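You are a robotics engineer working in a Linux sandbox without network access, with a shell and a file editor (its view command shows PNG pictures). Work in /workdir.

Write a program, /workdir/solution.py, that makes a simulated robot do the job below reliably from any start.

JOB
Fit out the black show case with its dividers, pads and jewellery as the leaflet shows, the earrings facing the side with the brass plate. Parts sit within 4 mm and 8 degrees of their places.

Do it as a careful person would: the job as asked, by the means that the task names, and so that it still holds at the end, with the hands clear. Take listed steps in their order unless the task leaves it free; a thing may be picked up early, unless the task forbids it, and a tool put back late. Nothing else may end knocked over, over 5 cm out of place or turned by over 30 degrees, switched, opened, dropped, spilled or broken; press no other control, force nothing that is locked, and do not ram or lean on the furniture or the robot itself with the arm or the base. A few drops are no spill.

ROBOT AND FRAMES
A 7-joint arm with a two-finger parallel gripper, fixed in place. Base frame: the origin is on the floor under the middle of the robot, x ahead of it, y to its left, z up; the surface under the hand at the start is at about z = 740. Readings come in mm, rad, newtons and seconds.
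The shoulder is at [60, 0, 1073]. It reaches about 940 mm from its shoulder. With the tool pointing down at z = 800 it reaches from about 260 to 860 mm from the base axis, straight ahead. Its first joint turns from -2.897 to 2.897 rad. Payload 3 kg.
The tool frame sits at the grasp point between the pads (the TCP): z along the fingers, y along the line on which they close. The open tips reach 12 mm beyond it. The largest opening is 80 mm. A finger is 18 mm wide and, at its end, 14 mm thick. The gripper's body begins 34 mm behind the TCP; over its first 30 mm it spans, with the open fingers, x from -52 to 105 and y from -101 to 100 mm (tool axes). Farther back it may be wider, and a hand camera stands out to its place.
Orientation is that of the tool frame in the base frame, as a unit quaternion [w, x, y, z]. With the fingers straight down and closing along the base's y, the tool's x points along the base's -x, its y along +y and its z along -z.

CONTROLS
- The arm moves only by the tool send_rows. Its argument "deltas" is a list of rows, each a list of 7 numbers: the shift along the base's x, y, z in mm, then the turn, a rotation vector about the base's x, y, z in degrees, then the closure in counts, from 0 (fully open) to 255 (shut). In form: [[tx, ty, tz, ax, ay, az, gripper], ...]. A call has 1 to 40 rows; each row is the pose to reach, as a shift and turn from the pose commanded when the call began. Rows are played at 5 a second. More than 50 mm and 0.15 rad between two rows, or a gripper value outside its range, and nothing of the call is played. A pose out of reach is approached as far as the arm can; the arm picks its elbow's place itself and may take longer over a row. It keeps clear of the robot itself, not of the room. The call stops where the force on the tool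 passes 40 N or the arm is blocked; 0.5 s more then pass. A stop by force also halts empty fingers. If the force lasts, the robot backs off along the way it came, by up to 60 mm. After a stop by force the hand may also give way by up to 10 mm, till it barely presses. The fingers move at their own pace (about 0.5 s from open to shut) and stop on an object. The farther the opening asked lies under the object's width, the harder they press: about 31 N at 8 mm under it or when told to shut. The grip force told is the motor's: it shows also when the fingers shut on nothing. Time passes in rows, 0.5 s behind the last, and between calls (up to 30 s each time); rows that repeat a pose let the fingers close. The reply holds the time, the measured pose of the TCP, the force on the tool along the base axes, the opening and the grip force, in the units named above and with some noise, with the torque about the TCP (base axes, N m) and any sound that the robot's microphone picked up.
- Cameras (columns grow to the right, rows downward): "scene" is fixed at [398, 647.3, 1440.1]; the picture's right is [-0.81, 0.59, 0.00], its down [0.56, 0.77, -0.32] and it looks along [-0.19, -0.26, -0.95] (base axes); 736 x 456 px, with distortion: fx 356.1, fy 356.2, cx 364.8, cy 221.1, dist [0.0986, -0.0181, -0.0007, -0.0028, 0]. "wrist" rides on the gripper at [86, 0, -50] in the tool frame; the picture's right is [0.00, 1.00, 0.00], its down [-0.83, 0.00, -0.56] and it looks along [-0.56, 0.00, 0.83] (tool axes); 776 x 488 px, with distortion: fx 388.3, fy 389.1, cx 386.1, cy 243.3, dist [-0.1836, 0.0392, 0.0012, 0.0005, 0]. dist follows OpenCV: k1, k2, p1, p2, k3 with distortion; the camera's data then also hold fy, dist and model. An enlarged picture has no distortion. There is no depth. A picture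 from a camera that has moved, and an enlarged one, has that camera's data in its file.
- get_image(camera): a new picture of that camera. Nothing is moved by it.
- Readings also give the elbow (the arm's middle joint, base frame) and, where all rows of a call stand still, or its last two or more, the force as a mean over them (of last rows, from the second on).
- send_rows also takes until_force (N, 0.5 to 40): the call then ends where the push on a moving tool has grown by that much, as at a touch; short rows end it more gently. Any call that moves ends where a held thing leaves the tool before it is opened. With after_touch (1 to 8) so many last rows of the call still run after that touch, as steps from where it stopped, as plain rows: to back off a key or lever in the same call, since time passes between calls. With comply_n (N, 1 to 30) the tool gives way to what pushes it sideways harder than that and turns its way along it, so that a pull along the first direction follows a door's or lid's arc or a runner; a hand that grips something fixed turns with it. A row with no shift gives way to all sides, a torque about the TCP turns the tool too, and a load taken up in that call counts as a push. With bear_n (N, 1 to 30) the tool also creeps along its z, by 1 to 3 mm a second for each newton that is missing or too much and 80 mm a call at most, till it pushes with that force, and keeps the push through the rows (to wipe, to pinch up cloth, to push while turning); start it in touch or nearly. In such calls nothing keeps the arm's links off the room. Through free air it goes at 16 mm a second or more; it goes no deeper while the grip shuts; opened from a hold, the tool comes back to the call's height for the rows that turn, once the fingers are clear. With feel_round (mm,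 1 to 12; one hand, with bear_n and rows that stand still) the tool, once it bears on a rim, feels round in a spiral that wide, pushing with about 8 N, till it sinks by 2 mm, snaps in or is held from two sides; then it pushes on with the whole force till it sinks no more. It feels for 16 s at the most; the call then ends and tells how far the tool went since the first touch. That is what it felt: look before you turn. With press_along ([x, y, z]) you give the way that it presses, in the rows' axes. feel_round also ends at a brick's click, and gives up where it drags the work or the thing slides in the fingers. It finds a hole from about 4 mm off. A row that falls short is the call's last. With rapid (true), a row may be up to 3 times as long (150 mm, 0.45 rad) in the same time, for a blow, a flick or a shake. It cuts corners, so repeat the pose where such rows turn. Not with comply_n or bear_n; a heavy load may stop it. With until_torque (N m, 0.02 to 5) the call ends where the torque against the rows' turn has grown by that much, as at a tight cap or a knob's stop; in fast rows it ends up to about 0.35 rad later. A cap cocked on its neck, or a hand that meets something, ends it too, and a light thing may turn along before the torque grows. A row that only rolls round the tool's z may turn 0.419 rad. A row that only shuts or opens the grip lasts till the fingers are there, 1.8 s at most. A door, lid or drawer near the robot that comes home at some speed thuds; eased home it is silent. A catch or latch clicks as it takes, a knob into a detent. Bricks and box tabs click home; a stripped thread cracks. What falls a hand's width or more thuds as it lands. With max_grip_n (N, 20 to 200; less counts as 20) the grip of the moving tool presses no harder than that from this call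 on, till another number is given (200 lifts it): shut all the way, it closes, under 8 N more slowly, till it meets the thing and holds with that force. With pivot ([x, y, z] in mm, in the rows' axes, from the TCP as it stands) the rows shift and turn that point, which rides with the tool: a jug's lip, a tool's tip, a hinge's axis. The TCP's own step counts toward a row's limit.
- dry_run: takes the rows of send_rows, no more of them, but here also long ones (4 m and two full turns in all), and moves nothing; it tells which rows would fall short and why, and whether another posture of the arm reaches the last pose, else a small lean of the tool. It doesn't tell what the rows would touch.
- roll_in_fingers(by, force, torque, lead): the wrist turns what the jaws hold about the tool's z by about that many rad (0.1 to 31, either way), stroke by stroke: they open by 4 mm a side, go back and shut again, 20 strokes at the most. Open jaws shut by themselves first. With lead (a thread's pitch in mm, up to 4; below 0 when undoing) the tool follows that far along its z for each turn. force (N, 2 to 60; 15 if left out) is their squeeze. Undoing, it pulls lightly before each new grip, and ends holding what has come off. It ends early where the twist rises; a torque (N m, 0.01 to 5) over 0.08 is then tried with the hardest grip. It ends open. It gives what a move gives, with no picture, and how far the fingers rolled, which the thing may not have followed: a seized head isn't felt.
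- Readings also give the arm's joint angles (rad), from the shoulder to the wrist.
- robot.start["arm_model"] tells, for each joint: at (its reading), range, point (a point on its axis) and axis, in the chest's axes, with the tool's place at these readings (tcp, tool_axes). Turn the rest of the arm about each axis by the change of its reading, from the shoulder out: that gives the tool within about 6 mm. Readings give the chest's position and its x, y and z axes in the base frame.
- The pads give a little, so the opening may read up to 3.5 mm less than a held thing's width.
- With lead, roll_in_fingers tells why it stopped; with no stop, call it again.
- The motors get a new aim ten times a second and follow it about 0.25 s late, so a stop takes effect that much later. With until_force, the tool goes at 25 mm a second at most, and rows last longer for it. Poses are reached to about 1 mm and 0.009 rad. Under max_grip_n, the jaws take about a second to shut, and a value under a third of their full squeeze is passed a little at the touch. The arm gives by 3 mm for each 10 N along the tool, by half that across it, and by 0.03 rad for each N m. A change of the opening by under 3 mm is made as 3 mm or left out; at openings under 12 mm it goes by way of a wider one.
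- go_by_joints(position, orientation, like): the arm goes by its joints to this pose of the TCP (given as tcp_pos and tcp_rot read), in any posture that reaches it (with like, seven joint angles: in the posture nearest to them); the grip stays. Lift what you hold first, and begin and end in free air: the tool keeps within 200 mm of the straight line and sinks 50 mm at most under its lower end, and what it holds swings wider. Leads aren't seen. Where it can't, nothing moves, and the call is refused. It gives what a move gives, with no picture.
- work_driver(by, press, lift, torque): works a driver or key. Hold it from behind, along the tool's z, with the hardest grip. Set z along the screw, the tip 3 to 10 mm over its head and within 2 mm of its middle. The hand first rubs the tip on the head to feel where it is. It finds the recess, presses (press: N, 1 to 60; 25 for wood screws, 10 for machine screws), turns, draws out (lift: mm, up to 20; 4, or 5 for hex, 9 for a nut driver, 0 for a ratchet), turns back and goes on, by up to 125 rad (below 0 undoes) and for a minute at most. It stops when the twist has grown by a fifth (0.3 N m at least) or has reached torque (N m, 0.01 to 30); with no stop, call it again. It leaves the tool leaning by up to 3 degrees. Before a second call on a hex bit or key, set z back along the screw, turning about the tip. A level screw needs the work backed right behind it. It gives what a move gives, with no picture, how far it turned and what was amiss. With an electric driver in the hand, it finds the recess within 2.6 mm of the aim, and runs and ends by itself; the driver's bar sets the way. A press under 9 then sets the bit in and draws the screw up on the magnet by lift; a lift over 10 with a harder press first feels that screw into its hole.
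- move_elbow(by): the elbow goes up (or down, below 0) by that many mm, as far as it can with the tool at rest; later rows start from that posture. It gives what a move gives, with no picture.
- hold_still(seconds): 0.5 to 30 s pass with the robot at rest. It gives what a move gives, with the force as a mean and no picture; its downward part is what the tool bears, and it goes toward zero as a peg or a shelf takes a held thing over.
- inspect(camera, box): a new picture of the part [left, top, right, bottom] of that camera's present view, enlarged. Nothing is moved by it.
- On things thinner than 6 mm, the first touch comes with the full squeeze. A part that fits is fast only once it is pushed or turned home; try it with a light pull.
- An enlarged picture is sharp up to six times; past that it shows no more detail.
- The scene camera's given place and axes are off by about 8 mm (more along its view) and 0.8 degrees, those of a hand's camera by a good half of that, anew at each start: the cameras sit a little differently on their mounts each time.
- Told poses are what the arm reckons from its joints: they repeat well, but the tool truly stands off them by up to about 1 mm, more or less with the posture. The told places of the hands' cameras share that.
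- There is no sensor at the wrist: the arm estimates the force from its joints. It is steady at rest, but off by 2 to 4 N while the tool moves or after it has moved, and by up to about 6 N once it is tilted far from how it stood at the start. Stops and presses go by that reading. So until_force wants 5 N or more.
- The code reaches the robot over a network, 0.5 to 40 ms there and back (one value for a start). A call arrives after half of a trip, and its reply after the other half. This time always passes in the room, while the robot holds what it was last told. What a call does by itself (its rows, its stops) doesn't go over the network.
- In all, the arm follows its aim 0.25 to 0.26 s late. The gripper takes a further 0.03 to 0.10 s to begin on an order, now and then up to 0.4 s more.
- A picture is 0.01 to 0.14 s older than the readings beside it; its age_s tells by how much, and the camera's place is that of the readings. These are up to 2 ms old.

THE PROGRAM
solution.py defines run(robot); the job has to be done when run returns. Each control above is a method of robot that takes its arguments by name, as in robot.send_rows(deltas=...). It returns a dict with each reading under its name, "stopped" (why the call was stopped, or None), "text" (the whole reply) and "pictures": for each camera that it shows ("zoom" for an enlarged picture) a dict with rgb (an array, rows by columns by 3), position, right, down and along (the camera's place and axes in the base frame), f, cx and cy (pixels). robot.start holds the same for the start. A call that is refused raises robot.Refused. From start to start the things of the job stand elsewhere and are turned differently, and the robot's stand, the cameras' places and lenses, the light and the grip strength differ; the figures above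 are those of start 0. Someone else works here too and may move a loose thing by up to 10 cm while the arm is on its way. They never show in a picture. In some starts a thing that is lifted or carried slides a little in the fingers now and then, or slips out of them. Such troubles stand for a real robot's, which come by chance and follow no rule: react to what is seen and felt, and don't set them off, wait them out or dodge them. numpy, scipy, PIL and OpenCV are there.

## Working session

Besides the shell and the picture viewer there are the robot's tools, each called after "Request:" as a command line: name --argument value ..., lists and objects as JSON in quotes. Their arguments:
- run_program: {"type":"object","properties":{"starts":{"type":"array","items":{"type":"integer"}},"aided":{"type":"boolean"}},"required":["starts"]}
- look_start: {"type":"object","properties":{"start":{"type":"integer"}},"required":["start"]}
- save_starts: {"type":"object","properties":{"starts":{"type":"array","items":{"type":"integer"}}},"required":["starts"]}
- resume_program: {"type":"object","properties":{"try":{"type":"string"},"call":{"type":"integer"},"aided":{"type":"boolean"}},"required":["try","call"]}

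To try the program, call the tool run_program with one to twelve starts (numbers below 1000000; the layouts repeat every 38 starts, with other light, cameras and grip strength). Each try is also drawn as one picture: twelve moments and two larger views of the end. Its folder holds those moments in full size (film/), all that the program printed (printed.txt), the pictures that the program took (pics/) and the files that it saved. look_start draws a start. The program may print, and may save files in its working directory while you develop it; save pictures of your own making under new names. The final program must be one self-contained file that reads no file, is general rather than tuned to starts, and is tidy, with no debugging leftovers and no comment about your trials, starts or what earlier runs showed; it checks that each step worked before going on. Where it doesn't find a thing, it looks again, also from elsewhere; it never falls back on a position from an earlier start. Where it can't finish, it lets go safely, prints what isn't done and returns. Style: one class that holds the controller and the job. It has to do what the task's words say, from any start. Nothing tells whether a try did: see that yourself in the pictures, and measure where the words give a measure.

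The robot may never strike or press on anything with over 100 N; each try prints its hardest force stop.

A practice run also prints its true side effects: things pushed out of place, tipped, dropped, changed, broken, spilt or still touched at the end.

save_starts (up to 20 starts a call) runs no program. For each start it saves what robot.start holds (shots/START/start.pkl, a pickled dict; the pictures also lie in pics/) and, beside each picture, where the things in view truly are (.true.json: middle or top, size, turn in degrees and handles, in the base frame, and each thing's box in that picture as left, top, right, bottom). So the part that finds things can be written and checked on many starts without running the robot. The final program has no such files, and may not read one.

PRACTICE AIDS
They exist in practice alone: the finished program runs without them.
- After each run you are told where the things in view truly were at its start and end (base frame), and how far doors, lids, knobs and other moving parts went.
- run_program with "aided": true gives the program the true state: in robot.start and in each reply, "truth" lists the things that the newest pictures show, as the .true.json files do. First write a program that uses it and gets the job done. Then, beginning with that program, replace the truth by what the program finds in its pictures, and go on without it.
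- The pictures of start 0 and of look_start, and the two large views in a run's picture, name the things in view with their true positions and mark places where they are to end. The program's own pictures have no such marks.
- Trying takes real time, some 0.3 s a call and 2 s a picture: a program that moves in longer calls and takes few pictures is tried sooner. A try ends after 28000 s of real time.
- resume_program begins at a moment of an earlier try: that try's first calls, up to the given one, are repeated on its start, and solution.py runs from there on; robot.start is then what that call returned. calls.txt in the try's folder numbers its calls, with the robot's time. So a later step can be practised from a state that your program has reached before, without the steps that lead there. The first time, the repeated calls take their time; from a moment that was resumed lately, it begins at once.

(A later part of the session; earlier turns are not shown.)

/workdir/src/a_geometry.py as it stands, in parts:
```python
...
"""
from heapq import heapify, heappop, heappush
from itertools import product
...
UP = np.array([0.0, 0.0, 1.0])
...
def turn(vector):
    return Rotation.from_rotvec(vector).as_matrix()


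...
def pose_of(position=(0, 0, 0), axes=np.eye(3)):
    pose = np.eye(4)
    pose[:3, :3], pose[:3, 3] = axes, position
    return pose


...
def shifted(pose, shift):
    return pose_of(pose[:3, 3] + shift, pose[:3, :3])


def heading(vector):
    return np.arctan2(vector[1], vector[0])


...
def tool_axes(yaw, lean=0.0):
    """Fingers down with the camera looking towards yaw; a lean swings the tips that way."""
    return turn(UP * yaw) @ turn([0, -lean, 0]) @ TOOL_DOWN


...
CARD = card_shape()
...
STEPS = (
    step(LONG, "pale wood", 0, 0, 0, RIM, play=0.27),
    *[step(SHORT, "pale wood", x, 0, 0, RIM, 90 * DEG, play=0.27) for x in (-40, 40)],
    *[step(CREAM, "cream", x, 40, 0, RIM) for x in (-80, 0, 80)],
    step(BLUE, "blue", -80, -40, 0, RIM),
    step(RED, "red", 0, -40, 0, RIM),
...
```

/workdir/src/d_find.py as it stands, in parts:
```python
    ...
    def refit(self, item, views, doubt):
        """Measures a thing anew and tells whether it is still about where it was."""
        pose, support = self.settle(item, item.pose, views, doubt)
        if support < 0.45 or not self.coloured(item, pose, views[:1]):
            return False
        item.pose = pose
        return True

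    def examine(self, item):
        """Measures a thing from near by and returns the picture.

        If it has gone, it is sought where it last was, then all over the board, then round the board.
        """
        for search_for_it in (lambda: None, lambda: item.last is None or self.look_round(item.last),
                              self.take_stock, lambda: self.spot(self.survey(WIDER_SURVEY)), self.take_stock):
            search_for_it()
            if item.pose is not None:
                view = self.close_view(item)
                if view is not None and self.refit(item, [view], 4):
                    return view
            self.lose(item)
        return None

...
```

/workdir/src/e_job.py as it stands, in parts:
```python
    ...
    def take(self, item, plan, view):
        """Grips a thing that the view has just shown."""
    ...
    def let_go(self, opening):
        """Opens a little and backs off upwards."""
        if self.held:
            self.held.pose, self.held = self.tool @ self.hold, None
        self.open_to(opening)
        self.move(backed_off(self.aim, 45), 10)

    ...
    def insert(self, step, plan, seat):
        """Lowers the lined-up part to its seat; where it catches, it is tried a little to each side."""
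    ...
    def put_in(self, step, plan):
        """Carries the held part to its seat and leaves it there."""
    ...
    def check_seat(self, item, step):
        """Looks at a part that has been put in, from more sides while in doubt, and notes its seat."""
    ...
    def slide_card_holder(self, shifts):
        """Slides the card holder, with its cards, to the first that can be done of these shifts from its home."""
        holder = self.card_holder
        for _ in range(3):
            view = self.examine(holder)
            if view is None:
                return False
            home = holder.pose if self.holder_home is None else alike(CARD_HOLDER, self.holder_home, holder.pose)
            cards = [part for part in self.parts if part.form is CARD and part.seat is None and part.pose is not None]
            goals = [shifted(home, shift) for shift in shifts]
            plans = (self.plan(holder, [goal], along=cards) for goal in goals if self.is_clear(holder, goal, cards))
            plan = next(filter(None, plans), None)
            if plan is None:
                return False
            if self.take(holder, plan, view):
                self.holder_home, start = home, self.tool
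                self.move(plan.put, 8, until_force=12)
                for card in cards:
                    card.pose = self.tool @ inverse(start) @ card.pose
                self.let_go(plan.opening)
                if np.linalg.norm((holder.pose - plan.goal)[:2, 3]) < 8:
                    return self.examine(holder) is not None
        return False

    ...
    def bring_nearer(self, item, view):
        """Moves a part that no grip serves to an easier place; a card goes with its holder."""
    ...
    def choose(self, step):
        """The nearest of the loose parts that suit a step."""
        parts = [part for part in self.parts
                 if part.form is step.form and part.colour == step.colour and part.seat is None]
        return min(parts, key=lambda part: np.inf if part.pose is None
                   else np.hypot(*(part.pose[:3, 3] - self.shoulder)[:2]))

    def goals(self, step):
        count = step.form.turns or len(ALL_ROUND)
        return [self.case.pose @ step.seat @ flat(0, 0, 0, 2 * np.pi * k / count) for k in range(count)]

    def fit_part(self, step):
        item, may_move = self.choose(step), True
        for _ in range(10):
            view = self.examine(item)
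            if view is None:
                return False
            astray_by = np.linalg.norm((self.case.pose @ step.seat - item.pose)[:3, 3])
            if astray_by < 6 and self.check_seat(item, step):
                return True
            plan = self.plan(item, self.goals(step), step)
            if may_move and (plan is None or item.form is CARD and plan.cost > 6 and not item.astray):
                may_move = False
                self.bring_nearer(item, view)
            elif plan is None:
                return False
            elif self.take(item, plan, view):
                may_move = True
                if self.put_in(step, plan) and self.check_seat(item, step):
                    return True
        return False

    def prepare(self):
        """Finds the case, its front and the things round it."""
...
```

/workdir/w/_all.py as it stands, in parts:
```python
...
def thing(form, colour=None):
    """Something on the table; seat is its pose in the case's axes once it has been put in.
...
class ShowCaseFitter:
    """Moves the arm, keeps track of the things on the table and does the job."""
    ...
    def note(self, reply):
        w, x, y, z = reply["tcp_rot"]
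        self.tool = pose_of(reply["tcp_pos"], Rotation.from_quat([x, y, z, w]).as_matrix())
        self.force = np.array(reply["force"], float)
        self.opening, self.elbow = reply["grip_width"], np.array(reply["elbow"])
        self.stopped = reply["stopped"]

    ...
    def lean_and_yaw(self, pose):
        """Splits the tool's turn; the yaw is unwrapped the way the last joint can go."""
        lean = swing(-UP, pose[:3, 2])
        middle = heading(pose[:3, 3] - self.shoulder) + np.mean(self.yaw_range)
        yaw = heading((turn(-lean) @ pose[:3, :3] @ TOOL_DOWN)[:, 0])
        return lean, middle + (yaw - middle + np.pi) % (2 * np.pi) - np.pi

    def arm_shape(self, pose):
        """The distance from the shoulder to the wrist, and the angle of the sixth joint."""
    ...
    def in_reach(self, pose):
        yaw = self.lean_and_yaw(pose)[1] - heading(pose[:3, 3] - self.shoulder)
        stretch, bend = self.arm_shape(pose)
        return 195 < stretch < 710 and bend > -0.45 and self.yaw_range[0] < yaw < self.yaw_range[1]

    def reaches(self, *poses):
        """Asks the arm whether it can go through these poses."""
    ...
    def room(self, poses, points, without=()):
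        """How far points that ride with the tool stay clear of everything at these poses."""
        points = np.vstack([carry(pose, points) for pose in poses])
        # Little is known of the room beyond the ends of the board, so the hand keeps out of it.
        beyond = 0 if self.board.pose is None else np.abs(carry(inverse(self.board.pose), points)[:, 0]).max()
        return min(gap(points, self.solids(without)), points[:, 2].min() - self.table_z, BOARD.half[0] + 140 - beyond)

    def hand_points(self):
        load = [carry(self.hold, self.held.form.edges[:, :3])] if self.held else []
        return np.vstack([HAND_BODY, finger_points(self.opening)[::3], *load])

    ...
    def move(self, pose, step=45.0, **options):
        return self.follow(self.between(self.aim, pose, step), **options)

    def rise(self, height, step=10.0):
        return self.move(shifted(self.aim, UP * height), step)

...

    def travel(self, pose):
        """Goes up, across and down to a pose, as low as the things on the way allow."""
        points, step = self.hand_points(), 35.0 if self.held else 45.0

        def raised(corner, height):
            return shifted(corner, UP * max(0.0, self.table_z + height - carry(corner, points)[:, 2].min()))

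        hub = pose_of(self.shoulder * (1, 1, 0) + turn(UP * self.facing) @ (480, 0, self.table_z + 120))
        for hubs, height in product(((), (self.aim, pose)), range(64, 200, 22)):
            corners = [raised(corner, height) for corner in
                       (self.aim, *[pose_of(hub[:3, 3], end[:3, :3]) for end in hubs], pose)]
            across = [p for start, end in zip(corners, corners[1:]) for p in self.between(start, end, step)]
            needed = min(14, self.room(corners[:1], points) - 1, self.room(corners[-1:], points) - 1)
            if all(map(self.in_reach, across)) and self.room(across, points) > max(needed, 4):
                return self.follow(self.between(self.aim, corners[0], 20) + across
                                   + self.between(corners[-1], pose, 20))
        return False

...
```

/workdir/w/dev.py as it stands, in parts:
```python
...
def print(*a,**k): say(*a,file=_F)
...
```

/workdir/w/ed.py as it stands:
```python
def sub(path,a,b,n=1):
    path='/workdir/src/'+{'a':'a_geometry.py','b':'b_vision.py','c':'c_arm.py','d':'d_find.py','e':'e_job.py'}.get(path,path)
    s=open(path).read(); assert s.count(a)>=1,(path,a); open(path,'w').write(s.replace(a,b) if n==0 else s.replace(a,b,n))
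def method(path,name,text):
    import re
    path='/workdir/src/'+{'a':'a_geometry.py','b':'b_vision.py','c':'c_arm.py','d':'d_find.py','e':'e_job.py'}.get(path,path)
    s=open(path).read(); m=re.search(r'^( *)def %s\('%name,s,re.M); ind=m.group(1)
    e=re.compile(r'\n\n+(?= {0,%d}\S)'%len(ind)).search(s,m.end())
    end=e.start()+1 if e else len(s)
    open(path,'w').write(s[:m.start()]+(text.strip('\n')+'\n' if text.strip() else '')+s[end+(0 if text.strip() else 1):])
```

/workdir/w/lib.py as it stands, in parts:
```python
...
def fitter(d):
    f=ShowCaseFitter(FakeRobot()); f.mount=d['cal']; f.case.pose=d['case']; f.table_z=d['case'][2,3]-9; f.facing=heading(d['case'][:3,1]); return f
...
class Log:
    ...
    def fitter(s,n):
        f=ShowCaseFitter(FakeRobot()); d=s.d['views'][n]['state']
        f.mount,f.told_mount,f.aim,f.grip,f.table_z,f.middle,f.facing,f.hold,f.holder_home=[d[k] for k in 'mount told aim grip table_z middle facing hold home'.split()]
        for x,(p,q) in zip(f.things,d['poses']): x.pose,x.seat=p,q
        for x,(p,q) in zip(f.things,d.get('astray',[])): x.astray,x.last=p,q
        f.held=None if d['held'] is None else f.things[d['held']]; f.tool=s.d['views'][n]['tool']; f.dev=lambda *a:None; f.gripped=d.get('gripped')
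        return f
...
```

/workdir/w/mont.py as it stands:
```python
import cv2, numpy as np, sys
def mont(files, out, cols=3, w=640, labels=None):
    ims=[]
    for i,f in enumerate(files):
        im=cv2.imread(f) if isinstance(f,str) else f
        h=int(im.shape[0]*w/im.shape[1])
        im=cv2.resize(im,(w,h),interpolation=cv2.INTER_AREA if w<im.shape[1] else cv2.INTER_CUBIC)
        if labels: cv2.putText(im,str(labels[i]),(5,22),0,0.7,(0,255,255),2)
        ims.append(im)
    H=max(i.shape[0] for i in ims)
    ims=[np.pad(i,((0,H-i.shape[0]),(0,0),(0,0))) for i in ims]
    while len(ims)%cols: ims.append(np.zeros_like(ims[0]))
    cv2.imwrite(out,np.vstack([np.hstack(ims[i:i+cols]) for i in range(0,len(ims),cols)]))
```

View /workdir/start0/pics/000_scene.png

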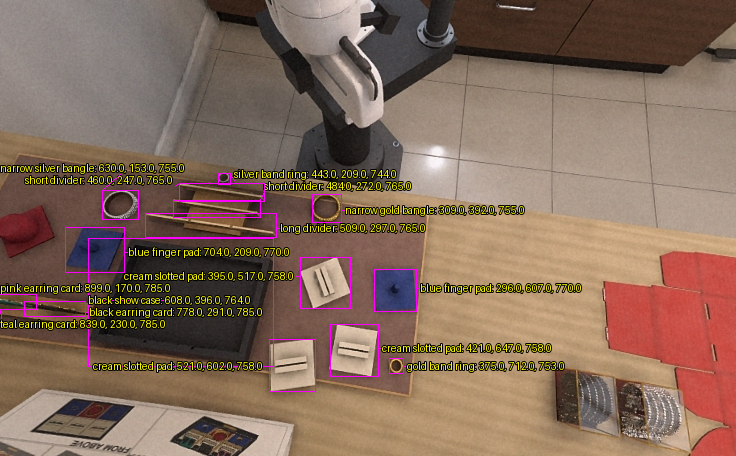

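```bash
cd /workdir; ls runs | tr '\n' ' '; cat w/main_e3.py; tail -30 runs/021*/dev.txt
```

```text
002_start1 004_start2 005_start2 006_start2 007_start2 008_start2 009_start2 010_start13 010_start17 011_start38 011_start41 011_start42 011_start44 011_start49 011_start54 011_start60 011_start62 011_start64 011_start70 012_start2 013_start2 014_start108 014_start77 014_start78 014_start83 014_start85 014_start88 015_start108 015_start77 015_start78 015_start83 016_start114 016_start115 016_start117 016_start118 016_start120 016_start124 016_start125 016_start127 016_start131 016_start134 016_start139 016_start146 017_start153 017_start155 017_start157 017_start159 017_start161 017_start163 017_start165 017_start166 017_start168 017_start169 017_start171 017_start173 018_start161 019_start161 020_start165 020_start190 020_start193 020_start196 020_start199 020_start202 020_start205 020_start208 020_start211 020_start214 020_start217 020_start220 021_start202 def tr(s,key,near=None):
    s.look(); ts=[t for t in s.robot.truth if key in t['name']]
    if near is not None: ts=sorted(ts,key=lambda t:np.linalg.norm(np.array(t['centre'][:2])-near[:2]))
    return ts[0] if ts else None
def fmt(s,t): return None if t is None else (carry(inverse(s.board.pose),t['centre']).round(),round(t['yaw']-heading(s.board.pose[:3,0])/DEG),t['tilt'],t['foot_top_z'])
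def lay(s,item,place,tilt):
    p=place@pose_of((0,0,1.0),turn([tilt,0,0]))@inverse(s.hold)
    s.travel(shifted(p,20*UP)); s.move(p,3,until_force=6); s.held=None; s.open_to(78); s.robot.hold_still(seconds=1); s.rise(50); item.pose=None
def see(s,key,p):
    s.view_of(p,260,[s.facing],range(22,60,4),s.things); t=tr(s,key,p); print(key,fmt(s,t)); return t
def tips(s,point,yaw):
    return min((pose_of(point+12*UP,tool_axes(yaw+k)) for k in (0,np.pi)),key=s.strain)
def drag(s,key,t,opening,shift,spin,force):
    c=np.array(t['centre']); c[2]=t['foot_top_z'][1]; s.open_to(opening)
    p=tips(s,c,(t['yaw']+90)*DEG); s.travel(shifted(p,8*UP)); s.move(shifted(p,-6*UP),1.5,until_force=5); print('  touch',s.tool[2,3]-p[2,3])
    a=s.aim; s.move(pose_of(a[:3,3]+shift,turn(UP*spin)@a[:3,:3]),5,**({'bear_n':force} if force else {})); print('  dragged',s.force,s.tool[2,3]-p[2,3]); s.aim=s.tool; s.rise(40)
def corner(Q,n,psi,w,side):
    c=turn(UP*psi*side)@-n; e=turn(-UP*side*np.pi/2)@c
    return Q+c*w/2-9*e+12*UP,heading(c)
def pivot(s,key,t,W,n):
    c=np.array(t['centre']); lat=np.cross(UP,n); W=W+lat*((c-W)@lat); gapw=(c-W)@n-32; print('  gap',gapw)
    best=None
    for side,k in product((1,-1),(1,-1)):
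        def P(Q,psi,w=79.): 
            p,h=corner(Q-lat*side*4,n,psi,w,side); return pose_of(p,tool_axes(h+k*np.pi/2))
        cost=sum(s.strain(P(W+64*n+.7*UP,psi)) for psi in (60*DEG,0))+s.squeeze(P(W+68*n+.9*UP,60*DEG),79,[])
        if best is None or cost<best[0]: best=(cost,side,k)
    _,side,k=best; print('  best',best)
    s.open_to(79); Q=W+(64+gapw+6)*n
    s.travel(shifted(P(Q,60*DEG),10*UP)); s.move(shifted(P(Q,60*DEG),-3*UP),1,until_force=5); s.note(s.robot.hold_still(seconds=.5)); dz=s.tool[2,3]-P(Q,0)[2,3]; print('  dz',dz)
    W=W+UP*(dz+.7); s.follow([P(W+(70+gapw)*n,60*DEG)]*2); s.move(P(W+62*n,60*DEG),1.5); print('  pushed',fmt(s,tr(s,key,c)),s.force)
    def arc(f): return P(W+n*(64*np.cos(f)-2-4*min(f/.4,1))+UP*(64*np.sin(f)-2*min(f/.4,1)),60*DEG*np.clip((.9-f)/.6,0,1))
    for a,b in ((0,.12),(.12,.3),(.3,.6),(.6,.9)):
        s.follow([arc(f) for f in np.linspace(a,b,11)[1:]]); print('  arc %.0f'%(b/DEG),fmt(s,tr(s,key,c)),s.force)
    for w in (66,54,42,30,18,0): s.open_to(w)
    print('  shut',s.opening,fmt(s,tr(s,key,c)))
    if s.opening>.5:
        s.rise(20); t=tr(s,key,c); print('  lifted',s.opening,fmt(s,t),carry(inverse(s.tool),t['centre'])); return True
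    s.open_to(40); s.rise(60)
def main(s,first):
    B=s.board.pose; bx,by=B[:3,0],B[:3,1]
    for st,key,sign in ((STEPS[13],'black e',1),(STEPS[14],'teal',-1)):
        H=alike(DIVIDER_HOLDER,s.divider_holder.pose,B)
        place=H@flat(55+8,0,0,sign*np.pi/2)     # sign 1: earrings face +x, it falls face down
        item=s.choose(st); v=s.examine(item); plan=s.plan(item,[place]); s.take(item,plan,v); s.rise(14,3)
        lay(s,item,place,sign*20*DEG)
        t=see(s,key,place[:3,3])
        drag(s,key,t,0,bx*40,0,0); t=see(s,key,np.array(t['centre']))
        drag(s,key,t,20,bx*20,40*DEG,4); t=see(s,key,np.array(t['centre']))
        want=carry(H,(55+36,0,0)); d=want-t['centre']; d[2]=0; e=(heading(H[:3,1])/DEG-t['yaw']+90)%180-90
        drag(s,key,t,20,d,e*DEG,4); t=see(s,key,want)
        if pivot(s,key,t,carry(H,(55,0,0)),H[:3,0]):
            s.travel(shifted(s.aim,bx*200+by*(50 if sign>0 else -10)))
            s.move(shifted(s.aim,-18*UP),3,until_force=5); s.open_to(70); s.rise(60)
        s.examine(s.divider_holder)
  shut 0.0 (array([  85., -107.,   12.]), 91, 90, [749.0, 754.0])
   view_of [385.74 224.91 754.07] 210 -> None   v15
   view_of [386,225,760] 330 -> None   v15
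   view_of [386,225,760] 330 -> None   v15
   view_of [440.17 272.48 744.61] 400 -> None   v15
   view_of [634.38  57.12 744.61] 400 -> None   v15
   view_of [245.96 487.85 744.61] 400 -> None   v15
   view_of [817.98  47.63 744.61] 400 -> None   v15
   view_of [467.09 108.24 744.61] 400 -> None   v15
   view_of [279.57 316.18 744.61] 400 -> None   v15
   view_of [255.44 671.45 744.61] 400 -> None   v15
   view_of [529.28 352.84 744.61] 400 -> None   v15
   view_of [440.17 272.48 744.61] 400 -> None   v15
   view_of [634.38  57.12 744.61] 400 -> None   v15
   view_of [245.96 487.85 744.61] 400 -> None   v15
   examine wood divider holder -> None   v15
Traceback (most recent call last):
  File "solution.py", line 1615, in run
    try: main(s,RESUME[1] if RESUME else None)
         ~~~~^^^^^^^^^^^^^^^^^^^^^^^^^^^^^^^^^
  File "solution.py", line 1663, in main
    H=alike(DIVIDER_HOLDER,s.divider_holder.pose,B)
  File "solution.py", line 279, in alike
    yaw = heading((inverse(pose) @ other)[:3, 0])
                   ~~~~~~~^^^^^^
  File "solution.py", line 47, in inverse
    return pose_of(-pose[:3, :3].T @ pose[:3, 3], pose[:3, :3].T)
                    ~~~~^^^^^^^^
TypeError: 'NoneType' object is not subscriptable
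end t 1075 real 122
```

```bash
cd /workdir; cat > /tmp/t.py <<'E'
import sys; sys.path.insert(0,'/workdir/w')
from lib import *
L=Log('021_start202'); n=len(L.d['views'])-1
f=L.fitter(n); f.opening=40; print(L.d['views'][n]['q'])
a=shifted(f.aim,60*UP); print(a, f.yaw_range, f.lean_and_yaw(a)[1]-heading(a[:3,3]-f.shoulder), f.arm_shape(a))
for h in (0,40,80): print(f.in_reach(shifted(a,h*UP)), f.room([shifted(a,h*UP)],f.hand_points()))
print(f.shoulder)
E
OMP_NUM_THREADS=1 python /tmp/t.py; tail -5 runs/021_start202/calls.txt | cut -c1-300
```

```text
[1.852, 0.569, -1.164, 2.635, 1.161, 0.574, 2.068]
[[  0.74   0.67   0.   408.67]
 [  0.67  -0.74   0.   179.15]
 [  0.     0.    -1.   870.25]
 [  0.     0.     0.     1.  ]] (-1.97694, 3.54774) 3.404224079862376 (np.float64(303.99002365330165), np.float64(0.4293860131714251))
True 89.86984323293603
True 114.26043023834484
True 141.96043023834477
[  60.1   -0.1 1072.9]
944 1082.7 s dry_run
945 1082.7 s dry_run
946 1082.8 s dry_run
947 1082.8 s dry_run
948 1082.8 s dry_run
```

```bash
cd /workdir; cp -r src /tmp/src_021; cat > /tmp/e.py <<'E'
import sys; sys.path.insert(0,'/workdir/w')
from ed import *
sub('c','''        hub = pose_of(self.shoulder * (1, 1, 0) + turn(UP * self.facing) @ (480, 0, self.table_z + 120))
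        for hubs''','''        for hubs''')
sub('c','''(self.aim, *[pose_of(hub[:3, 3], end[:3, :3]) for end in hubs], pose)]''','''(self.aim, *[self.ahead(480, 120, end[:3, :3]) for end in hubs], pose)]''')
sub('c','''    def travel(self, pose):''','''    def ahead(self, distance, height, axes):
        """A pose above the table, in front of the shoulder."""
        return pose_of(self.shoulder * (1, 1, 0) + turn(UP * self.facing) @ (distance, 0, self.table_z + height), axes)

    def retreat(self):
        """Takes the hand high above the near side of the table, by the joints where rows don't get there."""
        rest = self.ahead(380, 300, tool_axes(self.facing))
        self.rise(max(0.0, self.table_z + 150 - self.aim[2, 3]), 20)
        if self.reaches(rest) and self.move(rest):
            return
        self.move(pose_of(rest[:3, 3], self.aim[:3, :3]))
        x, y, z, w = Rotation.from_matrix(rest[:3, :3]).as_quat().tolist()
        with suppress(self.robot.Refused):
            self.note(self.robot.go_by_joints(position=rest[:3, 3].tolist(), orientation=[w, x, y, z],
                                              like=[float(self.facing), -0.4, 0, 2.6, 0, 0.9, 0]))
            self.aim = self.tool

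    def travel(self, pose):''')
sub('a','from heapq','from contextlib import suppress\nfrom heapq')
sub('d','''                if view is not None and self.refit(item, [view], 4):
                    return view
''','''                if view is None:
                    self.retreat()
                elif self.refit(item, [view], 4):
                    return view
''')
method('e','fit_part','''
    def fit_part(self, step):
        """Gets a part into its seat, starting over whenever something goes wrong on the way."""
        item, moves = self.choose(step), 0
        for _ in range(12):
            view = self.examine(item)
            if view is None:
                return False
            astray_by = np.linalg.norm((self.case.pose @ step.seat - item.pose)[:3, 3])
            if astray_by < 6 and self.check_seat(item, step):
                return True
            plan = self.plan(item, self.goals(step), step)
            if plan is None or item.form is CARD and plan.cost > 6 and not (moves or item.astray):
                moves += 1
                if moves > 4 or not self.bring_nearer(item, view) and plan is None and moves > 1:
                    return False
            elif self.take(item, plan, view) and self.put_in(step, plan) and self.check_seat(item, step):
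                return True
        return False
''')
method('e','do_job','''
    def seated(self, step):
        """The part that sits where a step wants it, if any."""
        return next((part for part in self.parts if part.form is step.form and part.seat is not None
                     and np.allclose(part.seat[:3, 3], step.seat[:3, 3])), None)

    def fit_out(self, first=0):
        """Does the steps in their order until one fails, and then looks again at the parts that stand loose."""
        done = all(map(self.fit_part, STEPS[first:]))
        for step in STEPS if done else ():
            if step.form is CARD and not self.check_seat(self.seated(step), step):
                self.fit_part(step)
        if self.holder_home is not None and not self.slide_card_holder([np.zeros(3)]):
            print("Not done: the card holder is not back in its place.")

    def do_job(self):
        try:
            if self.prepare():
                self.fit_out()
            else:
                print("The show case, its brass plate or the board under it was not found.")
        except self.robot.Refused as refusal:
            print("The robot refused a call:", refusal)
        if self.held:
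            self.rise(self.table_z - self.aim[2, 3], 3, until_force=6)
            self.let_go(min(self.opening + 10, 80))
        self.retreat()
        for step in STEPS:
            if self.seated(step) is None:
                print(f"Not done: the {thing(step.form, step.colour).name} at {step.seat[:2, 3]} mm in the case.")


def run(robot):
    ShowCaseFitter(robot).do_job()
''')
sub('c','''    def rise(self, height, step=10.0):
        return self.move(shifted(self.aim, UP * height), step)''','''    def rise(self, height, step=10.0, **options):
        return self.move(shifted(self.aim, UP * height), step, **options)''')
E
python /tmp/e.py; cat > w/main.py <<'E'
def main(s,first):
    if first is None: s.do_job()
    else: s.fit_out(first); s.retreat()
E
python w/build.py --loud "examine plan take line_up insert check_seat prepare bring_nearer retreat" && tail -50 src/e_job.py; cat w/t23.py; ls runs/020_start202; cat runs/020_start202/printed.txt | head
```

```text
                    return False
            elif self.take(item, plan, view) and self.put_in(step, plan) and self.check_seat(item, step):
                return True
        return False

    def prepare(self):
        """Finds the case, its front and the things round it."""
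        for _ in range(3):
            views = self.measure_case()
            if views:
                guess, self.leaflet.pose = self.leaflet.pose, None
                self.spot(views[1])
                self.leaflet.pose = guess if self.leaflet.pose is None else self.leaflet.pose
                if self.board.pose is not None and self.find_plate(views[0] + views[1]):
                    return True
        return False

    def seated(self, step):
        """The part that sits where a step wants it, if any."""
        return next((part for part in self.parts if part.form is step.form and part.seat is not None
                     and np.allclose(part.seat[:3, 3], step.seat[:3, 3])), None)

    def fit_out(self, first=0):
        """Does the steps in their order until one fails, and then looks again at the parts that stand loose."""
        done = all(map(self.fit_part, STEPS[first:]))
        for step in STEPS if done else ():
            if step.form is CARD and not self.check_seat(self.seated(step), step):
                self.fit_part(step)
        if self.holder_home is not None and not self.slide_card_holder([np.zeros(3)]):
            print("Not done: the card holder is not back in its place.")

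    def do_job(self):
        try:
            if self.prepare():
                self.fit_out()
            else:
                print("The show case, its brass plate or the board under it was not found.")
        except self.robot.Refused as refusal:
            print("The robot refused a call:", refusal)
        if self.held:
            self.rise(self.table_z - self.aim[2, 3], 3, until_force=6)
            self.let_go(min(self.opening + 10, 80))
        self.retreat()
        for step in STEPS:
            if self.seated(step) is None:
                print(f"Not done: the {thing(step.form, step.colour).name} at {step.seat[:2, 3]} mm in the case.")


def run(robot):
    ShowCaseFitter(robot).do_job()
import sys; sys.path.insert(0,'/workdir/w')
from lib import *
for run in sys.argv[1:]:
    L=Log(run); T={}
    for r in L.d['views']:
        seen={}
        for t in r['truth'] or []:
            k=t['name']; seen.setdefault(k,[]).append(t)
        T.update(seen)
    c=[v for k,v in T.items() if 'case' in k][0][0]; case=flat(*c['centre'][:2],749,c['yaw']*DEG)
    print(run,c['centre'],c['yaw'])
    for k,v in T.items():
        if 'card' in k or 'cream' in k:
            for t in v: print('   ',k,carry(inverse(case),t['centre']).round(1),(t['yaw']-c['yaw']+180)%360-180,t['tilt'],t['foot_top_z'])
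calls.txt
dev.txt
film
film.png
log.pkl
pics
printed.txt
solution.py
FAILED ring gold
FAILED card black
FAILED card pink
home True
seated 13 real 1599
```

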